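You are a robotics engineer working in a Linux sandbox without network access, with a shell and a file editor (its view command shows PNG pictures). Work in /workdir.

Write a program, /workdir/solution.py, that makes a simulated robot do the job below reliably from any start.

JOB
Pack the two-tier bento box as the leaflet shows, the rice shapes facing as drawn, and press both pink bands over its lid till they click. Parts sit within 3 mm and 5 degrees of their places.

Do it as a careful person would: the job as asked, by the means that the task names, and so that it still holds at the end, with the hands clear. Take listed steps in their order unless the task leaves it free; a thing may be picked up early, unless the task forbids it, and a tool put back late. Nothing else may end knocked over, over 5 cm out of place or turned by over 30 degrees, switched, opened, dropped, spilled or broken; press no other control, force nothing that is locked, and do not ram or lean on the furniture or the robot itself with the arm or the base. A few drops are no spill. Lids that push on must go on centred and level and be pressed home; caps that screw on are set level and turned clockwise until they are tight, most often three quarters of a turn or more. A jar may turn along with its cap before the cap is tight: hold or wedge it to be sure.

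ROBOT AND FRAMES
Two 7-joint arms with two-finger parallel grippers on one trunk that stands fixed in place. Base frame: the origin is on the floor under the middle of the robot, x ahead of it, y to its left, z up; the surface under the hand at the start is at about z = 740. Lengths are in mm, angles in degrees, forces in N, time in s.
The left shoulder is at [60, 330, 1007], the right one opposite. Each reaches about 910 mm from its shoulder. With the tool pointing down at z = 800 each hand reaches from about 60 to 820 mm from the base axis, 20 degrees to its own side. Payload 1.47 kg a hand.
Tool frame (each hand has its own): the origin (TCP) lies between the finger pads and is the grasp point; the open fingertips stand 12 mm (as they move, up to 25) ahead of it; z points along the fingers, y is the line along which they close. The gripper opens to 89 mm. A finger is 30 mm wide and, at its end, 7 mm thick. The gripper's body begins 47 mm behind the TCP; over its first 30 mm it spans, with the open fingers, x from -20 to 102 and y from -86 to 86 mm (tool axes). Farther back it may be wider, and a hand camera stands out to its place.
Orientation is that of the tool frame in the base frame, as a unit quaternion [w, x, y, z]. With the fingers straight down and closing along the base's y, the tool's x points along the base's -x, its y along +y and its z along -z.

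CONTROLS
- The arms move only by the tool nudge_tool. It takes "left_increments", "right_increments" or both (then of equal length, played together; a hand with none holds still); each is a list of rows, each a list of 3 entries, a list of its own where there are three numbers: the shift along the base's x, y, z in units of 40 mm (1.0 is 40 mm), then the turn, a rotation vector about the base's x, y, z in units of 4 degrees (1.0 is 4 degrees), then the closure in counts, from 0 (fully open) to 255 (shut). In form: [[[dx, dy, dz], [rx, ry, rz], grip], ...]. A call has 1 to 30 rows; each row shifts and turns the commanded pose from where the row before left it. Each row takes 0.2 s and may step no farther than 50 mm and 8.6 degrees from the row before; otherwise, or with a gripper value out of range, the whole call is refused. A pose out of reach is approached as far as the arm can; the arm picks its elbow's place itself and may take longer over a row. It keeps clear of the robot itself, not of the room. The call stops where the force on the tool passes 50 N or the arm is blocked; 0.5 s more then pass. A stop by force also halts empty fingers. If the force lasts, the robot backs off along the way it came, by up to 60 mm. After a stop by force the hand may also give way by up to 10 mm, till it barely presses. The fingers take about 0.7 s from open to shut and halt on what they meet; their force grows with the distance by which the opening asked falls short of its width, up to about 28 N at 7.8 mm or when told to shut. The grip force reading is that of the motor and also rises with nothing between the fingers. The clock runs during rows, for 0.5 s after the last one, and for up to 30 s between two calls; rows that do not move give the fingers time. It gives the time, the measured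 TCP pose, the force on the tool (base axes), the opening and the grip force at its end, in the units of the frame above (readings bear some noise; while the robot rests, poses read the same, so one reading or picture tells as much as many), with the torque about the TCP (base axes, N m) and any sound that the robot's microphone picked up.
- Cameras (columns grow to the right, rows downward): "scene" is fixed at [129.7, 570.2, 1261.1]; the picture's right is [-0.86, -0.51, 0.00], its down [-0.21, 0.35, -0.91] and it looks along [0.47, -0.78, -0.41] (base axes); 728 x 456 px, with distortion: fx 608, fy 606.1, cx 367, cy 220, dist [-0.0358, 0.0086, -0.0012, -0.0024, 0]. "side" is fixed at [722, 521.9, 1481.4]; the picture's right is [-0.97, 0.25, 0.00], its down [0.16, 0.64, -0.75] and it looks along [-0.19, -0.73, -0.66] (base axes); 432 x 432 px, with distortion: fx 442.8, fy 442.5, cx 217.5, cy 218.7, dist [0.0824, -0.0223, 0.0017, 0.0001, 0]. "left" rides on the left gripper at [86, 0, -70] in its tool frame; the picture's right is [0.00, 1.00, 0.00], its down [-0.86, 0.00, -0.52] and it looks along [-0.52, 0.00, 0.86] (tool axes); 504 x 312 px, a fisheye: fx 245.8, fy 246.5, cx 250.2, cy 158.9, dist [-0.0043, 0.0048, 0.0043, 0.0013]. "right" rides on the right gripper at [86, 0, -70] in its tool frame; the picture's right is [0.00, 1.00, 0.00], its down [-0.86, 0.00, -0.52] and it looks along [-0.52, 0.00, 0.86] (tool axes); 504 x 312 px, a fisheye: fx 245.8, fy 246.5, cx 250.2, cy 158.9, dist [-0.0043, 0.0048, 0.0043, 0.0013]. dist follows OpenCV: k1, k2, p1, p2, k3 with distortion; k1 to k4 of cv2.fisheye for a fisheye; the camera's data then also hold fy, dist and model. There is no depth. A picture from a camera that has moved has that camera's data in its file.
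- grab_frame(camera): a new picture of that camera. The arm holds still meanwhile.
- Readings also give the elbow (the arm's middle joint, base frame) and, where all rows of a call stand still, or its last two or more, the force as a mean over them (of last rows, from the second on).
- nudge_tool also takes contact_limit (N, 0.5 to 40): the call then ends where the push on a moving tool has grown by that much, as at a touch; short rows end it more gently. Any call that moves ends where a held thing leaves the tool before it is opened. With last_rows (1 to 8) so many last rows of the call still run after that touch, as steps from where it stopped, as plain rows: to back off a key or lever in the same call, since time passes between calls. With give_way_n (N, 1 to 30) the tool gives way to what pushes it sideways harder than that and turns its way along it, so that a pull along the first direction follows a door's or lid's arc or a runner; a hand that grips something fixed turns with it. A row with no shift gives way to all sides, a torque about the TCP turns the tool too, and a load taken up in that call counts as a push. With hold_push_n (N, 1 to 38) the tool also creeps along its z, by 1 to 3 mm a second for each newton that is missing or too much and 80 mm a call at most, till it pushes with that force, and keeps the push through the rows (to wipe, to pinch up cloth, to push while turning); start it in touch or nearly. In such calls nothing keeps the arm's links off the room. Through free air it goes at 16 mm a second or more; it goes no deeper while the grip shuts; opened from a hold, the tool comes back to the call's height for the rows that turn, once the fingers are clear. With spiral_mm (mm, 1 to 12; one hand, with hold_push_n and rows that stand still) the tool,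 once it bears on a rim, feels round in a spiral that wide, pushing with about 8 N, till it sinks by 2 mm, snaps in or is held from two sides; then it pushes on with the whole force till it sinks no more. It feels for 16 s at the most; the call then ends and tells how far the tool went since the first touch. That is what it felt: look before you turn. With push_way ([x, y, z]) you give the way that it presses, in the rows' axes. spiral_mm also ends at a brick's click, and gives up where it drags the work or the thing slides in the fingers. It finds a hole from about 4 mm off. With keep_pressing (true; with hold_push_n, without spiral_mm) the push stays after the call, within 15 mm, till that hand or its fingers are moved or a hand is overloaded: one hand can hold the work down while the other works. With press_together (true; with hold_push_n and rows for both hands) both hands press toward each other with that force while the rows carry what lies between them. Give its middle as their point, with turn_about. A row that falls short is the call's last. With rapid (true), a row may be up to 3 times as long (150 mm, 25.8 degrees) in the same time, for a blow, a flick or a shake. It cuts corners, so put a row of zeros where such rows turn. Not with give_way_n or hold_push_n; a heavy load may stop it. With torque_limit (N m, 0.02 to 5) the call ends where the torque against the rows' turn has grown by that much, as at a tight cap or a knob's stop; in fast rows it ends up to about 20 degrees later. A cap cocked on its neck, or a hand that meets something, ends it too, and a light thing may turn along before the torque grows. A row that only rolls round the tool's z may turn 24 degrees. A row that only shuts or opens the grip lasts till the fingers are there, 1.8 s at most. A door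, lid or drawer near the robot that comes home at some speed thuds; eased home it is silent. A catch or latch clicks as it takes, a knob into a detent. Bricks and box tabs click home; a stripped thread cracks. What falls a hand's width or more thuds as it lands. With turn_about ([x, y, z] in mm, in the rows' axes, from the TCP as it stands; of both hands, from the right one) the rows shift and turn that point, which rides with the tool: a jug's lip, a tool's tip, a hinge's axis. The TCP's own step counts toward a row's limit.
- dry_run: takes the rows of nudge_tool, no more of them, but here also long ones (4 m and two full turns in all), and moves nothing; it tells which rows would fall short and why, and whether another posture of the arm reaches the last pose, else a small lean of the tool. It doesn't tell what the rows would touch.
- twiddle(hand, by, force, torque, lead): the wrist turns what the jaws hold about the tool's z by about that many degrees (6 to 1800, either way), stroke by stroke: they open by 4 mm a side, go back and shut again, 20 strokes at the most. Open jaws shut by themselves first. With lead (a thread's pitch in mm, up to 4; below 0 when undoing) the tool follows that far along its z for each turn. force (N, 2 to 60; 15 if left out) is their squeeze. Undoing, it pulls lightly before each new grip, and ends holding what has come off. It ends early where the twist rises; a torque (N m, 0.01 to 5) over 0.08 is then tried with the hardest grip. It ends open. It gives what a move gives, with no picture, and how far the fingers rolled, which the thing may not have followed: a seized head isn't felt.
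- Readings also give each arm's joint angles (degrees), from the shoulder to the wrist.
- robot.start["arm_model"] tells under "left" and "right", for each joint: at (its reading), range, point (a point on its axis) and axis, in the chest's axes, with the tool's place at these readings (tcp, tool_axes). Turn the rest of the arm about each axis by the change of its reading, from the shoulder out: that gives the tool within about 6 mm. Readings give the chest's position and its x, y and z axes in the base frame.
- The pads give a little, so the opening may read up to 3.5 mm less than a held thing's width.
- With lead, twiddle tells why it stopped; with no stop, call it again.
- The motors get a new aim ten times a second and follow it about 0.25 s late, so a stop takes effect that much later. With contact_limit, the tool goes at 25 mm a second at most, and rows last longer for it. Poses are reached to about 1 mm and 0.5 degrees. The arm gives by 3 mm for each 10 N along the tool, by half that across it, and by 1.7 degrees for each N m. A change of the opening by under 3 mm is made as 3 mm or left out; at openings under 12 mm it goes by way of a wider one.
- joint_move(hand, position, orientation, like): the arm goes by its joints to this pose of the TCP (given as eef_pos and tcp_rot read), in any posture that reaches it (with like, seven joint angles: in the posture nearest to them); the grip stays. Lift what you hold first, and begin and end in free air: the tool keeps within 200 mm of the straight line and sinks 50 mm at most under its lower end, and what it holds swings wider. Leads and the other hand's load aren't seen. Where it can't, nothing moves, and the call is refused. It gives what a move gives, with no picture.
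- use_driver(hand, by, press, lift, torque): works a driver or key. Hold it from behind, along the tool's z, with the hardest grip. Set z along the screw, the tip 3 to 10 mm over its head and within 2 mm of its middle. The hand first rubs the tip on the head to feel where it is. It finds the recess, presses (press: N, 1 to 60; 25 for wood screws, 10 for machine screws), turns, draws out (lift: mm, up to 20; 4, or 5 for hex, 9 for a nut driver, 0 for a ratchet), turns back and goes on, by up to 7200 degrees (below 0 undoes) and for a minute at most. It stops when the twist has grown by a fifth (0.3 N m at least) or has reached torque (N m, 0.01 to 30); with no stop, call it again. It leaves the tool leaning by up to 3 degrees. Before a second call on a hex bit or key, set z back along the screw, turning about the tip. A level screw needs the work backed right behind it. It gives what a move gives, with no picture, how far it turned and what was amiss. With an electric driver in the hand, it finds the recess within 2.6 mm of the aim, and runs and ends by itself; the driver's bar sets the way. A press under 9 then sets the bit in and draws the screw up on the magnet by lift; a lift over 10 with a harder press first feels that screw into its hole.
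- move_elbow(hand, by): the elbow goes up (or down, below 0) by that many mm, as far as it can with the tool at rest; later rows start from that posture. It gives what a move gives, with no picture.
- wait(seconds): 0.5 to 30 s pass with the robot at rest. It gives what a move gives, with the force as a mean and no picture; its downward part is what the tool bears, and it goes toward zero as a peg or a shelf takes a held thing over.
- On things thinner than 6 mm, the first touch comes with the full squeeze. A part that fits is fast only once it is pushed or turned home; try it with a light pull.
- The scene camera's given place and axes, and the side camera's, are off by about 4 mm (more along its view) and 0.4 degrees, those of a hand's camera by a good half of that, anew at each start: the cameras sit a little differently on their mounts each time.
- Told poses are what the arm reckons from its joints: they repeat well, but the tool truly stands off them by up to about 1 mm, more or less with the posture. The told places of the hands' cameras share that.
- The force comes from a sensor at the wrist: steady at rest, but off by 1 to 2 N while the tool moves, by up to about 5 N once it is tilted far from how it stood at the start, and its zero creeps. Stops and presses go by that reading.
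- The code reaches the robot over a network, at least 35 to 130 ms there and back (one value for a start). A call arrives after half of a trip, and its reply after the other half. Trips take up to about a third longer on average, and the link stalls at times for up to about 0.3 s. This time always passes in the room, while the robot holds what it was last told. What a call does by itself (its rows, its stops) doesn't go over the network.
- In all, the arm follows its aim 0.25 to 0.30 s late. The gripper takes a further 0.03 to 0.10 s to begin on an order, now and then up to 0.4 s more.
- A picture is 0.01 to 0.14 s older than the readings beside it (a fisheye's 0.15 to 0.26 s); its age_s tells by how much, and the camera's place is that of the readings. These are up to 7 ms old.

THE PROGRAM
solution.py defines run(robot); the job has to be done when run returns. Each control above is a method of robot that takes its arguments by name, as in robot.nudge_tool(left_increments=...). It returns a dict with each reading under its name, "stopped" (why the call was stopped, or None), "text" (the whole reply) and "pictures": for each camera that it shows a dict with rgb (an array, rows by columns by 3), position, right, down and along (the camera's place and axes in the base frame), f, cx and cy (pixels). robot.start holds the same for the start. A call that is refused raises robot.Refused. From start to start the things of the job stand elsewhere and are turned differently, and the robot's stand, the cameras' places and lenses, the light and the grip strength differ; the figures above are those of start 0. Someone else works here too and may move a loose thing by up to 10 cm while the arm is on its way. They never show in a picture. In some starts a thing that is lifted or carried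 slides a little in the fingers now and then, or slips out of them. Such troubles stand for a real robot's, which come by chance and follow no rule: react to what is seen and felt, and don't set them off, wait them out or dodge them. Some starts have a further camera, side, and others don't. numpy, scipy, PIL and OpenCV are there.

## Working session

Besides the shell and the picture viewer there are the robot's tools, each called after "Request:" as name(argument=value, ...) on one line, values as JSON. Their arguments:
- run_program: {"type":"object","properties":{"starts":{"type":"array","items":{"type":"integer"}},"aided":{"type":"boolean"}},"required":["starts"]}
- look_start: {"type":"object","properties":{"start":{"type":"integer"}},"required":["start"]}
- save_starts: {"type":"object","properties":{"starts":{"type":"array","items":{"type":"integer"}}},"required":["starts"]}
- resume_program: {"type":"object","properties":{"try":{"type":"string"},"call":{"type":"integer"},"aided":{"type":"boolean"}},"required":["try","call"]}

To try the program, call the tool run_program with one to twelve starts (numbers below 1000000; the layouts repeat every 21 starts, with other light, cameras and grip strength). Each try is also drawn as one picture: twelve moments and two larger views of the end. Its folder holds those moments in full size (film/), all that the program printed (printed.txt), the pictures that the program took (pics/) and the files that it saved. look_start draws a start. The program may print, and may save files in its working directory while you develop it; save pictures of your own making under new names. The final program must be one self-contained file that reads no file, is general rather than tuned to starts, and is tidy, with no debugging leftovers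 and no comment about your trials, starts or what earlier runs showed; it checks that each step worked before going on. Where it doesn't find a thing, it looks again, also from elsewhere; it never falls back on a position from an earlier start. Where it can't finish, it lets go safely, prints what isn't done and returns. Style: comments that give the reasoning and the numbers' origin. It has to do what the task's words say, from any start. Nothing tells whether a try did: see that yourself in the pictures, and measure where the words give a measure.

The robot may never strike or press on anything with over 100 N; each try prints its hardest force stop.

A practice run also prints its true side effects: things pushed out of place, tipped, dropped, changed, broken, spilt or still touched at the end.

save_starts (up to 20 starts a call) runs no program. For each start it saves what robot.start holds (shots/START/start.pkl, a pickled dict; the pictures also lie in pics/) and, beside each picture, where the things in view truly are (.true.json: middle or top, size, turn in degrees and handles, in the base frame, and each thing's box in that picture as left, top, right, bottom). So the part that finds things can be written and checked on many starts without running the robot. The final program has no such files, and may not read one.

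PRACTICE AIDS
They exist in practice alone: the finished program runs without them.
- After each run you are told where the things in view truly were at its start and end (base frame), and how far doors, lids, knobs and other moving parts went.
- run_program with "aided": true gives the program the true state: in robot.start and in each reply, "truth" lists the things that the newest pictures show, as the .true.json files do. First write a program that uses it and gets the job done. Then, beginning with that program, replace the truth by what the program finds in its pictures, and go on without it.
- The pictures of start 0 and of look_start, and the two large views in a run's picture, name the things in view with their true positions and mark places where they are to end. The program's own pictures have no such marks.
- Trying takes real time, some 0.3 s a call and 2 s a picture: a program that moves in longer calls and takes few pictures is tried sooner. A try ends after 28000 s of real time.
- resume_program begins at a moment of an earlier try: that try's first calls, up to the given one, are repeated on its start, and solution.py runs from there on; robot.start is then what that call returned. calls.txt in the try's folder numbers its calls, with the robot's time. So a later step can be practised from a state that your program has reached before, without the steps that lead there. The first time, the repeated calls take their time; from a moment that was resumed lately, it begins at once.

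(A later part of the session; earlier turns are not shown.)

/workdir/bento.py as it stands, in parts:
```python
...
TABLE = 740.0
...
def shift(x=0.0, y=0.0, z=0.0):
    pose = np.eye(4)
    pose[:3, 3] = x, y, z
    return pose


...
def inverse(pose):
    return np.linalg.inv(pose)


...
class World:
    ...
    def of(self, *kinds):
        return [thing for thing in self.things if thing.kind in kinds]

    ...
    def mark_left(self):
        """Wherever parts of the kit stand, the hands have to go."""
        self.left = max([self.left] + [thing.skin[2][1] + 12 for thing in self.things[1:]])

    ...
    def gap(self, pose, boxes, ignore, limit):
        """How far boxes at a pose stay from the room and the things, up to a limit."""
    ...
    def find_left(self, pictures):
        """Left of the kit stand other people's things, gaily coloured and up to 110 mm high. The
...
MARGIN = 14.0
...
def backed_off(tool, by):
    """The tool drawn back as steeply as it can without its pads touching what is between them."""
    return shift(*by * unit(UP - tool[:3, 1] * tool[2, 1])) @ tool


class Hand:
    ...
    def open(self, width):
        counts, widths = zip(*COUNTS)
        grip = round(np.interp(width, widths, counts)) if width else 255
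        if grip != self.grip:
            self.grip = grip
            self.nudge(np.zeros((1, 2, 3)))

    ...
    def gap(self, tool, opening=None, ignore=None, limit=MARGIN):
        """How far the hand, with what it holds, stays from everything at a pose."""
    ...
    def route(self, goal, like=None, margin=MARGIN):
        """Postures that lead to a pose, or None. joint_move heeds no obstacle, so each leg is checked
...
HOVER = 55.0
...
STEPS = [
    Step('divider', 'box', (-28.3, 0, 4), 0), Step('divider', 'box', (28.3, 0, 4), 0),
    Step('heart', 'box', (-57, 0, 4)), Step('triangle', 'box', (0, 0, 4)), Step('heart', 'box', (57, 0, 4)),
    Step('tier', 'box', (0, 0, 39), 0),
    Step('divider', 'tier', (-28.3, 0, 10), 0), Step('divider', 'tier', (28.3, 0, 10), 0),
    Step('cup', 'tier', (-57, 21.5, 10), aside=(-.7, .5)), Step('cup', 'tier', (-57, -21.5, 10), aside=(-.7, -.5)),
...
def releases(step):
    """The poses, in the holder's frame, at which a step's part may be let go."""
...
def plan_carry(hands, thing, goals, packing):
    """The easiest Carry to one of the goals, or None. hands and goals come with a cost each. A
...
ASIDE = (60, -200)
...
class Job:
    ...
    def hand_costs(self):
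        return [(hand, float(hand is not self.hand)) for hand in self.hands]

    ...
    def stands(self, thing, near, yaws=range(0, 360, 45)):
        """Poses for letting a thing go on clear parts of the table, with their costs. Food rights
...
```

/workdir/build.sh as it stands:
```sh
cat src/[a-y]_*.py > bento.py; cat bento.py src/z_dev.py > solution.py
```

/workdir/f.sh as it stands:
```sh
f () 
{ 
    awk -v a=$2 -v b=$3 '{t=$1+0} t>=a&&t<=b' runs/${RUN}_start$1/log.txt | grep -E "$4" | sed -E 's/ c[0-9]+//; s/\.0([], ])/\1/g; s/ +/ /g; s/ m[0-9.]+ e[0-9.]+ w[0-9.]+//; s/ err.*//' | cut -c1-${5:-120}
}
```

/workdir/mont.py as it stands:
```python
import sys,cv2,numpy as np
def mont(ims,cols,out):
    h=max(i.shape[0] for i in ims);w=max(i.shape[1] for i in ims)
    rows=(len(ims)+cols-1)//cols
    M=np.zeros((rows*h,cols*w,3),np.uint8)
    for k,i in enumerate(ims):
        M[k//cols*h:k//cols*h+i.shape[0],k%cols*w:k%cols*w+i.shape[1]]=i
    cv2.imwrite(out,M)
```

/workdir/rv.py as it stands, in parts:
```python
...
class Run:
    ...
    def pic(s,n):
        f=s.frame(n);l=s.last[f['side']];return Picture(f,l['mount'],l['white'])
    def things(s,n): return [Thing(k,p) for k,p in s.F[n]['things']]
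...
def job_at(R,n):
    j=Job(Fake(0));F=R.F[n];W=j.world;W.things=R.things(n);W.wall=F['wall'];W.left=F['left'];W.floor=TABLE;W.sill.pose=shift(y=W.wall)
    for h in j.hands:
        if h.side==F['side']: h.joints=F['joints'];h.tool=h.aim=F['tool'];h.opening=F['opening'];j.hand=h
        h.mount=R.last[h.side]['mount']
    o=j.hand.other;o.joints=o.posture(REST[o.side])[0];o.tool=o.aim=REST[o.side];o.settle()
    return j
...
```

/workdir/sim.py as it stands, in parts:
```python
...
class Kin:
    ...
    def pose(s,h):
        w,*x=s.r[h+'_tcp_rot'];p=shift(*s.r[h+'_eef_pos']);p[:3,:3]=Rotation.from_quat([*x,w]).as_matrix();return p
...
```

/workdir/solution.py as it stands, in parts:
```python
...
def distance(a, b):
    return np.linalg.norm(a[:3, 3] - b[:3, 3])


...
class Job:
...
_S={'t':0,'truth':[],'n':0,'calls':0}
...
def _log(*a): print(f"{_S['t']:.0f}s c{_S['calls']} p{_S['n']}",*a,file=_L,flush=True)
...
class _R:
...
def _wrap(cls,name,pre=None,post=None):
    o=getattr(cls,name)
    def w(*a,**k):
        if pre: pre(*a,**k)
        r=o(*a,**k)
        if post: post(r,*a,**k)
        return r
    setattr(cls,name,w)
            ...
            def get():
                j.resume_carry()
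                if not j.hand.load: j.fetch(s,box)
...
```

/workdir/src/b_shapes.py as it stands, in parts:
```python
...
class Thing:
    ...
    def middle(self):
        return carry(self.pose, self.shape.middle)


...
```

```bash
cd /workdir; cat > t48.py <<'E'
import pickle,glob,numpy as np
np.set_printoptions(precision=0,suppress=True,linewidth=200)
rows=[]
for f in glob.glob('shots/*/start.pkl'):
    s=pickle.load(open(f,'rb'));n=int(f.split('/')[1])
    rows.append((s['right_elbow'][2],n,np.array(s['right_elbow']),np.array(s['right_eef_pos']),np.array(s['right_joint angles']),np.array(s['left_eef_pos']),np.array(s['left_joint angles']),s['left_elbow'][2],np.round(s['right_tcp_rot'],1).tolist()))
rows.sort(key=lambda r:r[0])
for r in rows[:14]: print(*r[1:-1])
for k in 3,4,5,6,7: print(np.min([r[k] for r in rows],0),np.max([r[k] for r in rows],0))
print({str(np.abs(r[-1])) for r in rows})
for r in rows:
    if abs(r[4][0])>74 or r[3][1]>-278 or r[5][1]<-50 or r[5][0]>520: print(*r[1:-1])
E
python t48.py
```

```text
322 [ 118.  -64. 1129.] [ 400. -350. 1010.] [-93. -72.  53. 130.  52. 104. 126.] [ 389.   47. 1064.] [  36.   -9.    5.  111.    1.   78. -140.] 1305.1
123 [ 105.  -70. 1144.] [ 388. -356. 1025.] [-91. -69.  51. 130.  48. 103. 126.] [ 512.   26. 1054.] [  14.   14.   24.   86.   -6.   81. -142.] 1279.0
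5 [  -4.  -86. 1166.] [ 341. -313. 1016.] [-67. -65.  43. 139.  39.  96. 140.] [ 460.   51. 1001.] [  29.    2.    6.  109.   -0.   69. -145.] 1298.1
36 [ -17.  -91. 1167.] [ 325. -330. 1004.] [-64. -65.  41. 144.  36.  93. 139.] [ 461.   39. 1003.] [  24.    4.   12.  106.   -1.   70. -143.] 1296.1
37 [  63.  -82. 1171.] [ 367. -348. 1048.] [-82. -63.  45. 130.  40. 101. 132.] [461.  40. 990.] [  24.    4.   12.  108.   -1.   68. -144.] 1296.0
354 [  -8.  -91. 1171.] [ 335. -319. 1024.] [-66. -64.  42. 139.  37.  96. 140.] [ 390.   39. 1052.] [  33.   -8.    8.  111.    1.   76. -139.] 1303.9
304 [  -2.  -92. 1174.] [ 341. -313. 1039.] [-67. -63.  42. 136.  37.  98. 141.] [ 463.   -7. 1060.] [  31.    9.   10.   90.   -2.   80. -139.] 1288.1
312 [ -33. -103. 1175.] [ 314. -340.  996.] [-60. -63.  38. 147.  34.  90. 140.] [ 460.   56. 1020.] [  27.    1.    7.  107.   -0.   72. -146.] 1299.0
320 [ -13.  -97. 1177.] [ 318. -336. 1042.] [-65. -63.  37. 138.  32.  98. 138.] [ 463.    3. 1001.] [  29.    8.   11.  101.   -2.   71. -140.] 1289.0
326 [  29.  -96. 1188.] [ 357. -349. 1033.] [-74. -60.  44. 135.  37.  95. 136.] [ 500.  -15. 1027.] [  21.   17.   21.   86.   -6.   78. -138.] 1272.1
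309 [  39. -513. 1241.] [ 376. -270. 1083.] [  73.  -46.  -40.  124.  -27.   94. -139.] [ 390.   39. 1094.] [  38.   -7.    3.  104.    0.   83. -139.] 1304.0
358 [ -13. -491. 1247.] [ 354. -298. 1094.] [  57.  -45.  -32.  126.  -22.   94. -148.] [ 494.   92. 1033.] [  14.    3.   16.  102.   -1.   74. -150.] 1296.9
28 [ -12. -489. 1248.] [ 355. -297. 1095.] [  57.  -44.  -31.  126.  -21.   94. -148.] [ 463.   22. 1078.] [  25.    6.   13.   92.   -1.   82. -142.] 1293.0
302 [  44. -504. 1248.] [ 385. -257. 1068.] [  73.  -43.  -41.  126.  -27.   89. -139.] [ 389.   42. 1091.] [  33.   -8.    7.  105.    1.   83. -140.] 1304.0
[ 314. -522.  990.] [ 556. -231. 1095.]
[-103.  -72.  -89.  103.  -33.   73. -159.] [107. -16.  87. 147.  52. 104. 158.]
[383. -52. 984.] [ 531.  136. 1095.]
[   4.  -14.  -22.   81.  -10.   66. -154.] [  52.   18.   34.  122.    1.   86. -132.]
1270.8 1305.2
{'[0. 0. 1. 0.]'}
322 [ 118.  -64. 1129.] [ 400. -350. 1010.] [-93. -72.  53. 130.  52. 104. 126.] [ 389.   47. 1064.] [  36.   -9.    5.  111.    1.   78. -140.] 1305.1
123 [ 105.  -70. 1144.] [ 388. -356. 1025.] [-91. -69.  51. 130.  48. 103. 126.] [ 512.   26. 1054.] [  14.   14.   24.   86.   -6.   81. -142.] 1279.0
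37 [  63.  -82. 1171.] [ 367. -348. 1048.] [-82. -63.  45. 130.  40. 101. 132.] [461.  40. 990.] [  24.    4.   12.  108.   -1.   68. -144.] 1296.0
309 [  39. -513. 1241.] [ 376. -270. 1083.] [  73.  -46.  -40.  124.  -27.   94. -139.] [ 390.   39. 1094.] [  38.   -7.    3.  104.    0.   83. -139.] 1304.0
302 [  44. -504. 1248.] [ 385. -257. 1068.] [  73.  -43.  -41.  126.  -27.   89. -139.] [ 389.   42. 1091.] [  33.   -8.    7.  105.    1.   83. -140.] 1304.0
331 [  54. -496. 1254.] [ 389. -250. 1094.] [  76.  -41.  -41.  120.  -26.   93. -139.] [ 462.   26. 1092.] [  24.    6.   14.   90.   -1.   85. -142.] 1293.9
300 [  54. -496. 1254.] [ 392. -246. 1077.] [  76.  -41.  -42.  123.  -26.   90. -139.] [460.  57. 985.] [  29.    2.    6.  111.   -0.   66. -145.] 1298.0
327 [  58. -491. 1257.] [ 398. -236. 1046.] [  76.  -39.  -44.  127.  -27.   84. -138.] [ 445.  125. 1034.] [  52.   -9.  -22.  115.   -4.   74. -149.] 1304.0
306 [  59. -489. 1259.] [ 397. -237. 1070.] [  76.  -39.  -43.  123.  -26.   88. -139.] [ 453.   94. 1004.] [  28.   -3.    2.  115.    0.   69. -149.] 1302.9
321 [ 152. -456. 1260.] [ 556. -317. 1015.] [ 107.  -30.  -89.  103.  -31.   79. -156.] [ 458.   64. 1004.] [  28.    0.    6.  110.   -0.   69. -146.] 1300.1
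11 [  23. -180. 1261.] [ 398. -375. 1068.] [-64. -38.  40. 125.  24.  87. 148.] [460. -51. 987.] [  39.   15.    5.   94.   -1.   70. -136.] 1276.0
348 [  62. -483. 1262.] [ 398. -235. 1094.] [  77.  -38.  -42.  118.  -24.   91. -139.] [ 389.   42. 1095.] [  40.   -8.    1.  104.    0.   83. -139.] 1304.0
342 [  65. -481. 1264.] [ 401. -231. 1094.] [  78.  -37.  -43.  118.  -24.   91. -139.] [ 450.  104. 1007.] [  27.   -5.    3.  116.    0.   69. -150.] 1302.9
13 [  -9. -461. 1265.] [ 371. -277. 1070.] [  52.  -38.  -30.  128.  -18.   86. -151.] [ 462.   24. 1042.] [  25.    5.   13.   98.   -1.   76. -142.] 1294.1
334 [  -1. -462. 1267.] [ 373. -274. 1093.] [  54.  -38.  -30.  124.  -18.   90. -150.] [ 461.   40. 1007.] [  24.    4.   12.  106.   -1.   70. -143.] 1296.0
318 [  22. -470. 1267.] [ 424. -333. 1063.] [  60.  -36.  -45.  122.  -24.   85. -157.] [523.  31. 984.] [   4.   18.   34.   95.  -10.   71. -140.] 1272.8
30 [  30. -197. 1272.] [ 417. -373. 1057.] [-62. -34.  42. 124.  22.  84. 152.] [ 531.   31. 1059.] [   7.   18.   32.   81.  -10.   83. -141.] 1270.8
313 [ 138. -221. 1273.] [ 544. -354. 1014.] [-103.  -25.   87.  106.   26.   76.  157.] [ 449.  112. 1020.] [  27.   -6.    2.  115.    0.   71. -151.] 1304.0
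323 [  88. -455. 1276.] [ 495. -333.  995.] [  80.  -27.  -69.  119.  -27.   73. -158.] [ 389.   48. 1058.] [  36.   -9.    5.  112.    1.   77. -140.] 1305.0
35 [  47. -236. 1289.] [ 404. -467. 1074.] [-64. -26.  33. 120.  14.  83. 144.] [ 460.  -52. 1015.] [  38.   15.    7.   90.   -2.   75. -135.] 1276.9
23 [  78. -240. 1290.] [ 418. -491. 1095.] [-78. -24.  43. 112.  16.  86. 141.] [ 503.  -17. 1022.] [  21.   18.   21.   86.   -6.   77. -138.] 1270.9
```

```bash
cd /workdir && sh build.sh && cat >> solution.py <<'E'
Job.pack_all=lambda j:None
Job.report=lambda j:None
_wrap(Hand,'call',post=lambda r,h,c,**k:(c=='move_elbow' or _S['calls']<6) and _log(c,k.get('by'),h.side,h.joints,r[h.side+'_elbow'],distance(h.tool,h.aim).round(1)))
E
```

```text
(no output)
```

Request:
run_program(starts=[123,322,321,313,309,342,326,318], aided=true)

```text
start 123: the program ran to its end; ended at 148 s after 92 calls; force stops 0; side effects: none; picture: runs/068_start123/film.png
truly, at the start (base frame, mm): bento box middle [670.0, -125.0, 763.0], turned -90.0 degrees; upper bento tier middle [739.0, 129.0, 766.0], turned -88.0 degrees; bento lid middle [795.0, -120.0, 760.0], turned -93.0 degrees; green divider middle [576.0, 122.0, 764.0], turned -71.0 degrees; green divider middle [589.0, 84.0, 764.0], turned -71.0 degrees; green divider middle [601.0, 46.0, 764.0], turned -71.0 degrees; green divider middle [614.0, 8.0, 764.0], turned -71.0 degrees; heart onigiri middle [808.0, -285.0, 762.0], turned -10.0 degrees; heart onigiri middle [412.0, -267.0, 753.0], turned -146.0 degrees; triangle onigiri middle [551.0, -350.0, 762.0], turned -85.0 degrees; orange food cup middle [724.0, -278.0, 759.0], turned -39.0 degrees; omelette roll middle [445.0,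 -184.0, 753.0], turned 148.0 degrees; orange food cup middle [803.0, -425.0, 759.0], turned 95.0 degrees; omelette roll middle [929.0, -380.0, 753.0], turned -167.0 degrees; cherry tomato middle [599.0, -452.0, 752.0], turned 45.0 degrees; meatball middle [672.0, -337.0, 761.0], turned 9.0 degrees
truly, at the end (base frame, mm): bento box middle [340.0, -38.0, 763.0], turned -90.0 degrees; upper bento tier middle [739.0, 129.0, 766.0], turned -88.0 degrees; bento lid middle [795.0, -120.0, 760.0], turned -93.0 degrees; green divider middle [576.0, 122.0, 764.0], turned -71.0 degrees; green divider middle [589.0, 84.0, 764.0], turned -71.0 degrees; green divider middle [601.0, 46.0, 764.0], turned -71.0 degrees; green divider middle [614.0, 8.0, 764.0], turned -71.0 degrees; heart onigiri middle [808.0, -285.0, 762.0], turned -10.0 degrees; heart onigiri middle [412.0, -267.0, 753.0], turned -146.0 degrees; triangle onigiri middle [551.0, -350.0, 762.0], turned -85.0 degrees; orange food cup middle [724.0, -278.0, 759.0], turned -39.0 degrees; omelette roll middle [445.0, -184.0, 753.0], turned 148.0 degrees; orange food cup middle [803.0, -425.0, 759.0], turned 95.0 degrees; omelette roll middle [929.0, -380.0, 753.0], turned -167.0 degrees; cherry tomato middle [599.0, -452.0, 752.0], turned 45.0 degrees; meatball middle [672.0, -337.0, 761.0], turned 9.0 degrees
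end 148s calls 92 pics 16 real 193

start 322: the program ran to its end; ended at 145 s after 89 calls; force stops 0; side effects: none; picture: runs/068_start322/film.png
truly, at the start (base frame, mm): bento box middle [673.0, -123.0, 763.0], turned -91.0 degrees; upper bento tier middle [799.0, 117.0, 766.0], turned -92.0 degrees; bento lid middle [804.0, -128.0, 760.0], turned -89.0 degrees; green divider middle [539.0, 153.0, 764.0], turned -94.0 degrees; green divider middle [536.0, 113.0, 764.0], turned -94.0 degrees; green divider middle [533.0, 74.0, 764.0], turned -94.0 degrees; green divider middle [530.0, 34.0, 764.0], turned -94.0 degrees; heart onigiri middle [566.0, -246.0, 759.0], turned 12.0 degrees; heart onigiri middle [522.0, -448.0, 760.0], turned -132.0 degrees; triangle onigiri middle [458.0, -279.0, 753.0], turned -94.0 degrees; orange food cup middle [494.0, -150.0, 750.0], turned -86.0 degrees; omelette roll middle [569.0, -363.0, 762.0], turned 5.0 degrees; orange food cup middle [882.0, -394.0, 750.0], turned -158.0 degrees; omelette roll middle [710.0, -273.0, 762.0], turned 97.0 degrees; cherry tomato middle [669.0, -465.0, 752.0], turned 64.0 degrees; meatball middle [532.0, -313.0, 761.0], turned 160.0 degrees
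truly, at the end (base frame, mm): bento box middle [320.0, -37.0, 763.0], turned -90.0 degrees; upper bento tier middle [799.0, 117.0, 766.0], turned -92.0 degrees; bento lid middle [804.0, -128.0, 760.0], turned -89.0 degrees; green divider middle [539.0, 153.0, 764.0], turned -94.0 degrees; green divider middle [536.0, 113.0, 764.0], turned -94.0 degrees; green divider middle [533.0, 74.0, 764.0], turned -94.0 degrees; green divider middle [530.0, 34.0, 764.0], turned -94.0 degrees; heart onigiri middle [566.0, -246.0, 759.0], turned 12.0 degrees; heart onigiri middle [522.0, -448.0, 760.0], turned -132.0 degrees; triangle onigiri middle [458.0, -279.0, 753.0], turned -94.0 degrees; orange food cup middle [494.0, -150.0, 750.0], turned -86.0 degrees; omelette roll middle [569.0, -363.0, 762.0], turned 5.0 degrees; orange food cup middle [882.0, -394.0, 750.0], turned -158.0 degrees; omelette roll middle [710.0, -273.0, 762.0], turned 97.0 degrees; cherry tomato middle [669.0, -465.0, 752.0], turned 64.0 degrees; meatball middle [532.0, -313.0, 761.0], turned 160.0 degrees
end 145s calls 89 pics 16 real 200

start 321: the program ran to its end; ended at 154 s after 92 calls; force stops 0; side effects: none; picture: runs/068_start321/film.png
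truly, at the start (base frame, mm): bento box middle [667.0, -130.0, 763.0], turned -92.0 degrees; upper bento tier middle [771.0, 99.0, 766.0], turned -105.0 degrees; bento lid middle [800.0, -125.0, 760.0], turned -92.0 degrees; green divider middle [579.0, 146.0, 764.0], turned -60.0 degrees; green divider middle [599.0, 111.0, 764.0], turned -60.0 degrees; green divider middle [619.0, 77.0, 764.0], turned -60.0 degrees; green divider middle [640.0, 42.0, 764.0], turned -60.0 degrees; heart onigiri middle [732.0, -265.0, 762.0], turned 74.0 degrees; heart onigiri middle [501.0, -36.0, 753.0], turned -156.0 degrees; triangle onigiri middle [385.0, -340.0, 753.0], turned 18.0 degrees; orange food cup middle [455.0, -381.0, 750.0], turned -47.0 degrees; omelette roll middle [687.0, -415.0, 762.0], turned 96.0 degrees; orange food cup middle [621.0, -263.0, 759.0], turned -133.0 degrees; omelette roll middle [577.0, -389.0, 762.0], turned -60.0 degrees; cherry tomato middle [592.0, -469.0, 752.0], turned 46.0 degrees; meatball middle [884.0, -387.0, 752.0], turned -175.0 degrees
truly, at the end (base frame, mm): bento box middle [339.0, -39.0, 763.0], turned -90.0 degrees; upper bento tier middle [771.0, 99.0, 766.0], turned -105.0 degrees; bento lid middle [800.0, -125.0, 760.0], turned -92.0 degrees; green divider middle [579.0, 146.0, 764.0], turned -60.0 degrees; green divider middle [599.0, 111.0, 764.0], turned -60.0 degrees; green divider middle [619.0, 77.0, 764.0], turned -60.0 degrees; green divider middle [640.0, 42.0, 764.0], turned -60.0 degrees; heart onigiri middle [732.0, -265.0, 762.0], turned 74.0 degrees; heart onigiri middle [501.0, -36.0, 753.0], turned -156.0 degrees; triangle onigiri middle [385.0, -340.0, 753.0], turned 18.0 degrees; orange food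 cup middle [455.0, -381.0, 750.0], turned -47.0 degrees; omelette roll middle [687.0, -415.0, 762.0], turned 96.0 degrees; orange food cup middle [621.0, -263.0, 759.0], turned -133.0 degrees; omelette roll middle [577.0, -389.0, 762.0], turned -60.0 degrees; cherry tomato middle [592.0, -469.0, 752.0], turned 46.0 degrees; meatball middle [884.0, -387.0, 752.0], turned -175.0 degrees
end 154s calls 92 pics 16 real 201

start 313: the program ran to its end; ended at 176 s after 117 calls; force stops 0; side effects: none; picture: runs/068_start313/film.png
truly, at the start (base frame, mm): bento box middle [670.0, -125.0, 763.0], turned -90.0 degrees; upper bento tier middle [768.0, 91.0, 766.0], turned -85.0 degrees; bento lid middle [800.0, -125.0, 760.0], turned -92.0 degrees; green divider middle [624.0, 165.0, 764.0], turned -83.0 degrees; green divider middle [629.0, 125.0, 764.0], turned -83.0 degrees; green divider middle [634.0, 86.0, 764.0], turned -83.0 degrees; green divider middle [639.0, 46.0, 764.0], turned -83.0 degrees; heart onigiri middle [422.0, -16.0, 753.0], turned 63.0 degrees; heart onigiri middle [504.0, -215.0, 753.0], turned 113.0 degrees; triangle onigiri middle [563.0, -21.0, 753.0], turned -92.0 degrees; orange food cup middle [408.0, -178.0, 750.0], turned 111.0 degrees; omelette roll middle [684.0, -287.0, 762.0], turned -122.0 degrees; orange food cup middle [469.0, -293.0, 750.0], turned 66.0 degrees; omelette roll middle [676.0, -463.0, 753.0], turned 102.0 degrees; cherry tomato middle [382.0, -364.0, 752.0], turned 52.0 degrees; meatball middle [857.0, -428.0, 752.0], turned -50.0 degrees
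truly, at the end (base frame, mm): bento box middle [301.0, 102.0, 763.0], turned -90.0 degrees; upper bento tier middle [768.0, 91.0, 766.0], turned -85.0 degrees; bento lid middle [800.0, -125.0, 760.0], turned -92.0 degrees; green divider middle [624.0, 165.0, 764.0], turned -83.0 degrees; green divider middle [629.0, 125.0, 764.0], turned -83.0 degrees; green divider middle [634.0, 86.0, 764.0], turned -83.0 degrees; green divider middle [639.0, 46.0, 764.0], turned -83.0 degrees; heart onigiri middle [422.0, -16.0, 753.0], turned 63.0 degrees; heart onigiri middle [504.0, -215.0, 753.0], turned 113.0 degrees; triangle onigiri middle [563.0, -21.0, 753.0], turned -92.0 degrees; orange food cup middle [408.0, -178.0, 750.0], turned 111.0 degrees; omelette roll middle [684.0, -287.0, 762.0], turned -122.0 degrees; orange food cup middle [469.0, -293.0, 750.0], turned 66.0 degrees; omelette roll middle [676.0, -463.0, 753.0], turned 102.0 degrees; cherry tomato middle [382.0, -364.0, 752.0], turned 52.0 degrees; meatball middle [857.0, -428.0, 752.0], turned -50.0 degrees
end 176s calls 117 pics 22 real 214

start 309: the program ran to its end; ended at 149 s after 88 calls; force stops 0; side effects: none; picture: runs/068_start309/film.png
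truly, at the start (base frame, mm): bento box middle [672.0, -156.0, 763.0], turned -94.0 degrees; upper bento tier middle [476.0, 41.0, 766.0], turned -61.0 degrees; bento lid middle [798.0, -147.0, 760.0], turned -91.0 degrees; green divider middle [649.0, 144.0, 764.0], turned -79.0 degrees; green divider middle [657.0, 105.0, 764.0], turned -79.0 degrees; green divider middle [664.0, 66.0, 764.0], turned -79.0 degrees; green divider middle [672.0, 27.0, 764.0], turned -79.0 degrees; heart onigiri middle [581.0, -299.0, 759.0], turned 9.0 degrees; heart onigiri middle [531.0, -504.0, 758.0], turned -3.0 degrees; triangle onigiri middle [437.0, -133.0, 753.0], turned 55.0 degrees; orange food cup middle [475.0, -300.0, 750.0], turned 74.0 degrees; omelette roll middle [399.0, -247.0, 753.0], turned -16.0 degrees; orange food cup middle [682.0, -321.0, 759.0], turned -26.0 degrees; omelette roll middle [722.0, -413.0, 762.0], turned 106.0 degrees; cherry tomato middle [639.0, -516.0, 752.0], turned -33.0 degrees; meatball middle [851.0, -491.0, 753.0], turned 61.0 degrees
truly, at the end (base frame, mm): bento box middle [300.0, -67.0, 763.0], turned -90.0 degrees; upper bento tier middle [476.0, 41.0, 766.0], turned -61.0 degrees; bento lid middle [798.0, -147.0, 760.0], turned -91.0 degrees; green divider middle [649.0, 144.0, 764.0], turned -79.0 degrees; green divider middle [657.0, 105.0, 764.0], turned -79.0 degrees; green divider middle [664.0, 66.0, 764.0], turned -79.0 degrees; green divider middle [672.0, 27.0, 764.0], turned -79.0 degrees; heart onigiri middle [581.0, -299.0, 759.0], turned 9.0 degrees; heart onigiri middle [531.0, -504.0, 758.0], turned -3.0 degrees; triangle onigiri middle [437.0, -133.0, 753.0], turned 55.0 degrees; orange food cup middle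 [475.0, -300.0, 750.0], turned 74.0 degrees; omelette roll middle [399.0, -247.0, 753.0], turned -16.0 degrees; orange food cup middle [682.0, -321.0, 759.0], turned -26.0 degrees; omelette roll middle [722.0, -413.0, 762.0], turned 106.0 degrees; cherry tomato middle [639.0, -516.0, 752.0], turned -33.0 degrees; meatball middle [851.0, -491.0, 753.0], turned 61.0 degrees
end 149s calls 88 pics 16 real 201

start 342: the program ran to its end; ended at 173 s after 118 calls; force stops 0; side effects: none; picture: runs/068_start342/film.png
truly, at the start (base frame, mm): bento box middle [667.0, -130.0, 763.0], turned -92.0 degrees; upper bento tier middle [771.0, 99.0, 766.0], turned -105.0 degrees; bento lid middle [800.0, -125.0, 760.0], turned -92.0 degrees; green divider middle [579.0, 146.0, 764.0], turned -60.0 degrees; green divider middle [599.0, 111.0, 764.0], turned -60.0 degrees; green divider middle [619.0, 77.0, 764.0], turned -60.0 degrees; green divider middle [640.0, 42.0, 764.0], turned -60.0 degrees; heart onigiri middle [732.0, -265.0, 762.0], turned 75.0 degrees; heart onigiri middle [501.0, -36.0, 753.0], turned -156.0 degrees; triangle onigiri middle [385.0, -340.0, 753.0], turned 18.0 degrees; orange food cup middle [455.0, -381.0, 750.0], turned -47.0 degrees; omelette roll middle [687.0, -415.0, 762.0], turned 96.0 degrees; orange food cup middle [621.0, -263.0, 759.0], turned -133.0 degrees; omelette roll middle [577.0, -389.0, 762.0], turned -60.0 degrees; cherry tomato middle [592.0, -468.0, 752.0], turned 47.0 degrees; meatball middle [884.0, -387.0, 752.0], turned -175.0 degrees
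truly, at the end (base frame, mm): bento box middle [340.0, -39.0, 763.0], turned -90.0 degrees; upper bento tier middle [771.0, 99.0, 766.0], turned -105.0 degrees; bento lid middle [800.0, -125.0, 760.0], turned -92.0 degrees; green divider middle [579.0, 146.0, 764.0], turned -60.0 degrees; green divider middle [599.0, 111.0, 764.0], turned -60.0 degrees; green divider middle [619.0, 77.0, 764.0], turned -60.0 degrees; green divider middle [640.0, 42.0, 764.0], turned -60.0 degrees; heart onigiri middle [732.0, -265.0, 762.0], turned 75.0 degrees; heart onigiri middle [501.0, -36.0, 753.0], turned -156.0 degrees; triangle onigiri middle [385.0, -340.0, 753.0], turned 18.0 degrees; orange food cup middle [455.0, -381.0, 750.0], turned -47.0 degrees; omelette roll middle [687.0, -415.0, 762.0], turned 96.0 degrees; orange food cup middle [621.0, -263.0, 759.0], turned -133.0 degrees; omelette roll middle [577.0, -389.0, 762.0], turned -60.0 degrees; cherry tomato middle [592.0, -468.0, 752.0], turned 47.0 degrees; meatball middle [884.0, -387.0, 752.0], turned -175.0 degrees
end 173s calls 118 pics 22 real 217

start 326: the program ran to its end; ended at 146 s after 86 calls; force stops 0; side effects: none; picture: runs/068_start326/film.png
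truly, at the start (base frame, mm): bento box middle [670.0, -175.0, 763.0], turned -90.0 degrees; upper bento tier middle [676.0, 81.0, 766.0], turned -78.0 degrees; bento lid middle [800.0, -175.0, 760.0], turned -92.0 degrees; green divider middle [495.0, 47.0, 764.0], turned -99.0 degrees; green divider middle [489.0, 8.0, 764.0], turned -99.0 degrees; green divider middle [483.0, -32.0, 764.0], turned -99.0 degrees; green divider middle [477.0, -71.0, 764.0], turned -99.0 degrees; heart onigiri middle [476.0, -277.0, 753.0], turned 56.0 degrees; heart onigiri middle [544.0, -435.0, 762.0], turned 84.0 degrees; triangle onigiri middle [357.0, -317.0, 753.0], turned 28.0 degrees; orange food cup middle [652.0, -314.0, 759.0], turned 131.0 degrees; omelette roll middle [678.0, -522.0, 753.0], turned -64.0 degrees; orange food cup middle [566.0, -347.0, 759.0], turned -102.0 degrees; omelette roll middle [385.0, -468.0, 753.0], turned -33.0 degrees; cherry tomato middle [591.0, -537.0, 752.0], turned -105.0 degrees; meatball middle [553.0, -261.0, 752.0], turned -85.0 degrees
truly, at the end (base frame, mm): bento box middle [320.0, -47.0, 763.0], turned -90.0 degrees; upper bento tier middle [676.0, 81.0, 766.0], turned -78.0 degrees; bento lid middle [800.0, -175.0, 760.0], turned -92.0 degrees; green divider middle [495.0, 47.0, 764.0], turned -99.0 degrees; green divider middle [489.0, 8.0, 764.0], turned -99.0 degrees; green divider middle [483.0, -32.0, 764.0], turned -99.0 degrees; green divider middle [477.0, -71.0, 764.0], turned -99.0 degrees; heart onigiri middle [476.0, -277.0, 753.0], turned 56.0 degrees; heart onigiri middle [544.0, -435.0, 762.0], turned 84.0 degrees; triangle onigiri middle [357.0, -317.0, 753.0], turned 28.0 degrees; orange food cup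 middle [652.0, -314.0, 759.0], turned 131.0 degrees; omelette roll middle [678.0, -522.0, 753.0], turned -64.0 degrees; orange food cup middle [566.0, -347.0, 759.0], turned -102.0 degrees; omelette roll middle [385.0, -468.0, 753.0], turned -33.0 degrees; cherry tomato middle [591.0, -537.0, 752.0], turned -105.0 degrees; meatball middle [553.0, -261.0, 752.0], turned -85.0 degrees
end 146s calls 86 pics 16 real 199

start 318: the program ran to its end; ended at 179 s after 116 calls; force stops 0; side effects: none; picture: runs/068_start318/film.png
truly, at the start (base frame, mm): bento box middle [676.0, -135.0, 763.0], turned -87.0 degrees; upper bento tier middle [780.0, 110.0, 766.0], turned 76.0 degrees; bento lid middle [801.0, -112.0, 760.0], turned -91.0 degrees; green divider middle [638.0, 138.0, 764.0], turned -93.0 degrees; green divider middle [636.0, 98.0, 764.0], turned -93.0 degrees; green divider middle [634.0, 59.0, 764.0], turned -93.0 degrees; green divider middle [631.0, 19.0, 764.0], turned -93.0 degrees; heart onigiri middle [540.0, 45.0, 753.0], turned 98.0 degrees; heart onigiri middle [541.0, -456.0, 757.0], turned 68.0 degrees; triangle onigiri middle [726.0, -407.0, 762.0], turned -72.0 degrees; orange food cup middle [821.0, -276.0, 759.0], turned 4.0 degrees; omelette roll middle [904.0, -427.0, 753.0], turned -92.0 degrees; orange food cup middle [456.0, -238.0, 750.0], turned -133.0 degrees; omelette roll middle [639.0, -435.0, 762.0], turned 21.0 degrees; cherry tomato middle [458.0, -423.0, 752.0], turned -133.0 degrees; meatball middle [389.0, -328.0, 752.0], turned 121.0 degrees
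truly, at the end (base frame, mm): bento box middle [338.0, -40.0, 763.0], turned -90.0 degrees; upper bento tier middle [780.0, 110.0, 766.0], turned 76.0 degrees; bento lid middle [801.0, -112.0, 760.0], turned -91.0 degrees; green divider middle [638.0, 138.0, 764.0], turned -93.0 degrees; green divider middle [636.0, 98.0, 764.0], turned -93.0 degrees; green divider middle [634.0, 59.0, 764.0], turned -93.0 degrees; green divider middle [631.0, 19.0, 764.0], turned -93.0 degrees; heart onigiri middle [540.0, 45.0, 753.0], turned 98.0 degrees; heart onigiri middle [541.0, -456.0, 757.0], turned 68.0 degrees; triangle onigiri middle [726.0, -407.0, 762.0], turned -72.0 degrees; orange food cup middle [821.0, -276.0, 759.0], turned 4.0 degrees; omelette roll middle [904.0, -427.0, 753.0], turned -92.0 degrees; orange food cup middle [456.0, -238.0, 750.0], turned -133.0 degrees; omelette roll middle [639.0, -435.0, 762.0], turned 21.0 degrees; cherry tomato middle [458.0, -423.0, 752.0], turned -133.0 degrees; meatball middle [389.0, -328.0, 752.0], turned 121.0 degrees
end 179s calls 116 pics 24 real 216
```

```bash
cd /workdir && sh build.sh; for s in 123 322 326; do head -5 runs/068_start$s/log.txt | cut -c1-150; done; grep -H SETBACK runs/068_*/log.txt | cut -c1-140
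cat > t52.py <<'E'
# planner for a ball beside / among the plungers
from rv import *
import time
R=Run('063_124');P=[R.pic(n) for n in range(1,13)];W0=World();W0.things=R.things(13);W0.mark_left();W0.find_left(P)
for x,y in [(498,283),(582,268),(538,228),(675,275),(500,330),(570,310),(470,380),(626,232),(780,270)]:
    j=job_at(R,167);W=j.world;W.plungers=W0.plungers;W.left=W0.left
    ball,=W.of('meatball');ball.pose=shift(x,y,TABLE);ball.fallen=True;W.mark_left()
    tier,=W.of('tier');step=STEPS[10];t=time.time()
    p=plan_carry(j.hand_costs(),ball,[(tier.pose@r,0) for r in releases(step)],True);how='direct'
    if not p: p=plan_carry(j.hand_costs(),ball,j.stands(ball,tier.middle[:2]+ASIDE),False);how='aside'
    if p:
        tool=ball.pose@inverse(p.held);print((x,y),how,p.hand.side,tool[:3,2],tool[:3,1],round(p.hand.gap(tool,p.jaws.wide,ball),1),bool(p.hand.route(backed_off(tool,HOVER),None,MARGIN/3)),round(time.time()-t,1))
    else: print((x,y),None)
E
OMP_NUM_THREADS=1 python t52.py
```

```text
1s c1 p0 nudge_tool None right [-85.2 -73.3  50.1 129.3  50.1 106.9 133.2] [77.8, -56.9, 1124.1] 0.7
2s c2 p0 move_elbow 106.54763614660737 right [-58.6 -47.6  45.5 132.5  31.9  85.8 153.3] [-8.0, -147.1, 1232.2] 0.5
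6s c3 p0 joint_move None right [-32.5 -46.   27.7 140.1  19.5  81.2  31.2] [-77.0, -213.1, 1243.9] 41.8
9s c4 p0 joint_move None right [ -5.6 -44.9   9.4 148.    6.7  76.3 -90.6] [-108.0, -305.0, 1251.1] 39.8
10s c5 p0 joint_move None left [  13.6    2.4   23.   116.7    4.1   63.  -115.2] [114.0, 295.9, 1298.0] 133.8
1s c1 p0 nudge_tool None right [-88.  -75.5  52.8 129.3  53.7 107.1 132.2] [91.9, -53.0, 1111.1] 0.6
2s c2 p0 move_elbow 118.9082454745419 right [-63.3 -48.3  50.2 132.6  35.3  84.4 151.2] [8.1, -135.9, 1227.0] 0.5
6s c3 p0 joint_move None right [-33.2 -45.7  29.  140.4  20.2  79.9  30.9] [-74.8, -210.9, 1245.0] 51.7
9s c4 p0 joint_move None right [ -5.5 -44.7   9.3 147.9   6.6  76.4 -90.5] [-108.0, -305.0, 1252.0] 41.2
10s c5 p0 joint_move None left [  33.7    3.4    3.4  114.8    2.9   65.6 -144.3] [115.8, 289.1, 1296.2] 118.9
1s c1 p0 nudge_tool None right [-69.1 -63.6  44.9 134.2  39.6  98.2 141.6] [6.8, -87.2, 1171.0] 0.7
2s c2 p0 move_elbow 59.41230554677941 right [-51.4 -50.6  38.8 136.   29.   87.9 154.3] [-39.0, -153.0, 1225.0] 0.7
6s c3 p0 joint_move None right [-27.7 -47.2  23.5 142.1  17.5  81.8  32.3] [-92.0, -226.9, 1240.9] 25.2
9s c4 p0 joint_move None right [ -5.5 -44.6   9.2 147.9   6.7  76.4 -90.5] [-106.9, -306.1, 1252.0] 30.7
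10s c5 p0 joint_move None left [  18.2    2.3   18.4  116.7    4.4   63.  -115.2] [113.2, 295.2, 1298.0] 117.4
runs/068_start313/log.txt:107s c65 p15  SETBACK the right hand did not get there (stopped in row 4 (right ha m0.72 e0.89 w0.79
runs/068_start313/log.txt:110s c68 p15  SETBACK the box has slipped out m0.72 e0.89 w0.79
runs/068_start318/log.txt:99s c59 p15  SETBACK the box has moved m0.34 e0.52 w0.00
runs/068_start342/log.txt:122s c76 p15  SETBACK the right arm stopped on its way (stopped in row 7 (right ha m0.70 e0.87 w0.75
runs/068_start342/log.txt:125s c79 p15  SETBACK the box has slipped out m0.70 e0.87 w0.75
(498, 283) aside left [ 0.3  0.3 -0.9] [-0.7  0.7  0. ] 0.3 True 9.0
(582, 268) None
(538, 228) direct left [ 0.  0. -1.] [-1.  0.  0.] 6.5 True 0.1
(675, 275) aside left [ 0.   0.5 -0.8] [-1.  0.  0.] 1.8 True 16.6
(500, 330) direct left [ 0.  0. -1.] [-1.  0.  0.] 6.5 True 0.1
(570, 310) direct left [ 0.  0. -1.] [-1.   0.3  0. ] 1.3 True 0.2
(470, 380) aside left [ 0.1  0.2 -1. ] [-0.9  0.5 -0. ] 2.1 True 3.9
(626, 232) direct left [ 0.  0. -1.] [-1.  0.  0.] 4.5 True 0.1
(780, 270) aside left [ 0.2  0.7 -0.7] [ 1.  -0.3  0. ] 0.9 True 10.3
```

```bash
cd /workdir && . ./f.sh; RUN=068; f 313 80 180 "." 150 | head -22; echo; f 342 80 180 "locate|take|grip|load|nudge|release" 170; echo; RUN=063; f 125 80 200 "locate|take|grip|load|nudge|release" 170 | head -12; echo; for d in runs/06[1238]_start*; do echo $d $(grep -m1 " take" $d/log.txt | cut -d' ' -f5-9) $(grep -m1 "locate box" $d/log.txt | cut -d' ' -f7); done; grep -l "box has slipped" runs/0[456]*/log.txt
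```

```text
95s p14 locate box 669.5,-125.2,740 y89.8 t0 m0.65 | true [670, -125, 763] y-90 t0
95s p14 ASIDE box
95s p14 take right 715.5,-125.4,794.6 y89.8 t0 [22 4 0 14]
102s p15 hover 670.1,-126.1,740 y-90.2 t0 | true [670, -125, 763] y-90 t0
104s p15 grip 4.1 26 [-0.3 -0.4 -0.3]
107s p15 .. nudge_tool stopped in row 4 (right hand): the held thing left the tool; the commanded pose is now the measured one [([716.2, -126.4, 848.5
107s p15 SETBACK the right hand did not get there (stopped in row 4 (right ha
108s p15 load 0 22.6 
110s p15 SETBACK the box has slipped out
130s p20 locate box 673.1,-127.1,740 y89.2 t0 m0.69 | true [673, -126, 763] y-91 t0
130s p20 ASIDE box
130s p20 take right 671.9,-212.1,794.6 y179.2 t0 [22 4 0 14]
139s p21 hover 673.7,-126.6,739.8 y-90.8 t0 | true [673, -126, 763] y-91 t0
141s p21 grip 4.1 26.1 [-0.5 -0.3 0.7]
144s p21 load 4.1 26 
164s p21 .. nudge_tool stopped in row 8 (right hand): touch [([301.1, 17.3, 794.3], [-0.3, -0.3, 1])]
164s p21 release 300.6,102.5,740.3 y-89.9 t0.3 [-0.3 -0.3 1. ] 26.3
166s p21 weak 14 14.9 0.0
173s p22 stack 300.2,102.4,740 y-89.9 t0 | true [301, 102, 763] y-90 t0

92s p14 locate box 667.1,-130.9,740 y88.2 t0 m0.61 | true [667, -130, 763] y-92 t0
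92s p14 take right 713.1,-132.4,794.6 y88.2 t0 [22 4 0 14]
101s p15 grip 4 25.7 [ 0. -0.5 0.5]
104s p15 load 4 26 
122s p15 .. nudge_tool stopped in row 7 (right hand): the held thing left the tool; the commanded pose is now the measured one [([360.9, -161.2, 861.1], [0.2, -0.5, 0.1])
146s p20 locate box 295.7,-183.4,740 y91.4 t0 m0.57 | true [296, -184, 763] y-89 t0
146s p20 take right 341.7,-182.3,794.6 y-88.6 t0 [22 4 0 14]
155s p21 grip 4 25.8 [ 0.2 -0.6 0.4]
158s p21 load 4 25.9 
164s p21 release 340.2,-38,740.5 y-90 t0 [ 0.5 -0.1 2.8] 25.4

102s p14 locate box 670.8,-125.3,740 y89.9 t0 m0.61 | true [670, -125, 763] y-90 t0
102s p14 take right 716.8,-125.4,794.6 y89.9 t0 [22 4 0 14]
111s p15 grip 4 25.9 [-0.1 0.2 0.4]
114s p15 load 4 26.3 
138s p15 .. nudge_tool stopped in row 4 (right hand): the held thing left the tool; the commanded pose is now the measured one [([380.5, -101.6, 847.6], [0.2, 0.2, 0.1])]
163s p20 locate box 331.8,-127.8,740 y90.9 t0 m0.55 | true [331, -128, 763] y-89 t0
163s p20 take right 377.8,-127.1,794.6 y90.9 t0 [22 4 0 14]
173s p21 grip 4 26.5 [-0.1 0.2 0.3]
176s p21 load 4 25.8 
182s p21 .. nudge_tool stopped in row 8 (right hand): touch [([386.2, -40, 794.7], [-0.5, 0, 1.1])]
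182s p21 release 340.3,-39.9,740.1 y-90 t0.3 [-0.5 0. 1.1] 25.9
198s p24 locate divider 588.2,68.3,748 y83.8 t0 m0.64 | true [587, 68, 764] y-96 t0

runs/061_start100 take right 627.0,-119.6,794.6 y88.7 t0.0 673.0,-120.7,740.0
runs/061_start101 take right 624.8,-129.3,794.6 y91.7 t0.0 670.8,-127.9,740.0
runs/061_start102 take right 715.7,-124.8,794.6 y89.8 t0.0 669.7,-124.6,740.0
runs/061_start103 take right 715.6,-125.9,794.6 y89.6 t0.0 669.6,-125.6,740.0
runs/061_start104 take right 715.9,-125.1,794.6 y89.9 t0.0 669.9,-125.1,740.0
runs/061_start105 take right 624.5,-225.5,794.6 y89.9 t0.0 670.5,-225.6,740.0
runs/061_start106 take right 625.9,-107.5,794.6 y89.7 t0.0 671.9,-107.7,740.0
runs/061_start108 take right 629.1,-137.7,794.6 y92.5 t0.0 675.1,-135.7,740.0
runs/061_start109 take right 715.8,-125.3,794.6 y89.8 t0.0 669.8,-125.2,740.0
runs/061_start110 take right 720.9,-132.4,794.6 y89.9 t0.0 674.9,-132.3,740.0
runs/061_start95 take right 715.6,-175.2,794.6 y89.9 t0.0 669.6,-175.2,740.0
runs/061_start99 take right 718.0,-160.5,794.6 y85.7 t0.0 672.1,-157.0,740.0
runs/062_start111 take right 712.6,-131.2,794.6 y88.4 t0.0 666.6,-129.9,740.0
runs/062_start112 take right 626.7,-122.1,794.6 y89.4 t0.0 672.7,-122.6,740.0
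runs/062_start113 take right 716.0,-125.3,794.6 y89.7 t0.0 670.0,-125.1,740.0
runs/062_start114 take right 624.0,-125.0,794.6 y89.9 t0.0 670.0,-125.1,740.0
runs/062_start115 take right 619.5,-147.2,794.6 y90.9 t0.0 665.5,-146.5,740.0
runs/062_start116 take right 715.0,-175.5,794.6 y90.1 t0.0 669.0,-175.6,740.0
runs/062_start117 take right 462.5,80.9,794.6 y-0.0 t0.0 462.5,34.9,740.0
runs/062_start118 take right 715.7,-125.4,794.6 y89.9 t0.0 669.7,-125.4,740.0
runs/062_start119 take right 719.7,-227.6,794.6 y90.5 t0.0 673.7,-228.1,740.0
runs/062_start120 take right 718.2,-160.3,794.6 y85.7 t0.0 672.3,-156.8,740.0
runs/062_start128 take right 622.8,-217.0,794.6 y-88.0 t0.0 668.7,-215.5,740.0
runs/062_start131 take right 720.4,-132.0,794.6 y89.8 t0.0 674.4,-131.9,740.0
runs/063_start121 take right 626.6,-118.4,794.6 y89.1 t0.0 672.6,-119.2,740.0
runs/063_start122 take right 624.9,-129.9,794.6 y91.3 t0.0 670.9,-128.8,740.0
runs/063_start123
runs/063_start124 take right 715.7,-125.1,794.6 y90.0 t0.0 669.7,-125.1,740.0
runs/063_start125 take right 716.8,-125.4,794.6 y89.9 t0.0 670.8,-125.3,740.0
runs/063_start126 take right 623.4,-224.9,794.6 y89.8 t0.0 669.4,-225.0,740.0
runs/063_start127 take right 717.7,-107.0,794.6 y89.7 t0.0 671.7,-106.8,740.0
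runs/063_start129 take right 629.3,-137.8,794.6 y92.5 t0.0 675.3,-135.8,740.0
runs/063_start130 take right 716.1,-125.0,794.6 y89.8 t0.0 670.1,-124.8,740.0
runs/063_start132 take right 713.3,-132.0,794.6 y88.3 t0.0 667.3,-130.6,740.0
runs/063_start133 take right 719.2,-123.9,794.6 y89.4 t0.0 673.2,-123.4,740.0
runs/063_start134 take right 716.1,-125.2,794.6 y89.7 t0.0 670.1,-124.9,740.0
runs/068_start123 take right 716.3,-126.4,794.6 y89.6 t0.0 670.3,-126.1,740.0
runs/068_start309 take right 717.5,-160.5,794.6 y85.8 t0.0 671.6,-157.1,740.0
runs/068_start313 take right 715.5,-125.4,794.6 y89.8 t0.0 669.5,-125.2,740.0
runs/068_start318 take right 630.3,-138.9,794.6 y92.4 t0.0 676.2,-137.0,740.0
runs/068_start321 take right 714.4,-132.4,794.6 y88.2 t0.0 668.5,-130.9,740.0
runs/068_start322 take right 718.9,-123.2,794.6 y89.4 t0.0 672.9,-122.7,740.0
runs/068_start326 take right 716.1,-175.1,794.6 y89.8 t0.0 670.1,-174.9,740.0
runs/068_start342 take right 713.1,-132.4,794.6 y88.2 t0.0 667.1,-130.9,740.0
runs/041_start9/log.txt
runs/046_start44/log.txt
runs/063_start125/log.txt
runs/068_start313/log.txt
runs/068_start342/log.txt
```

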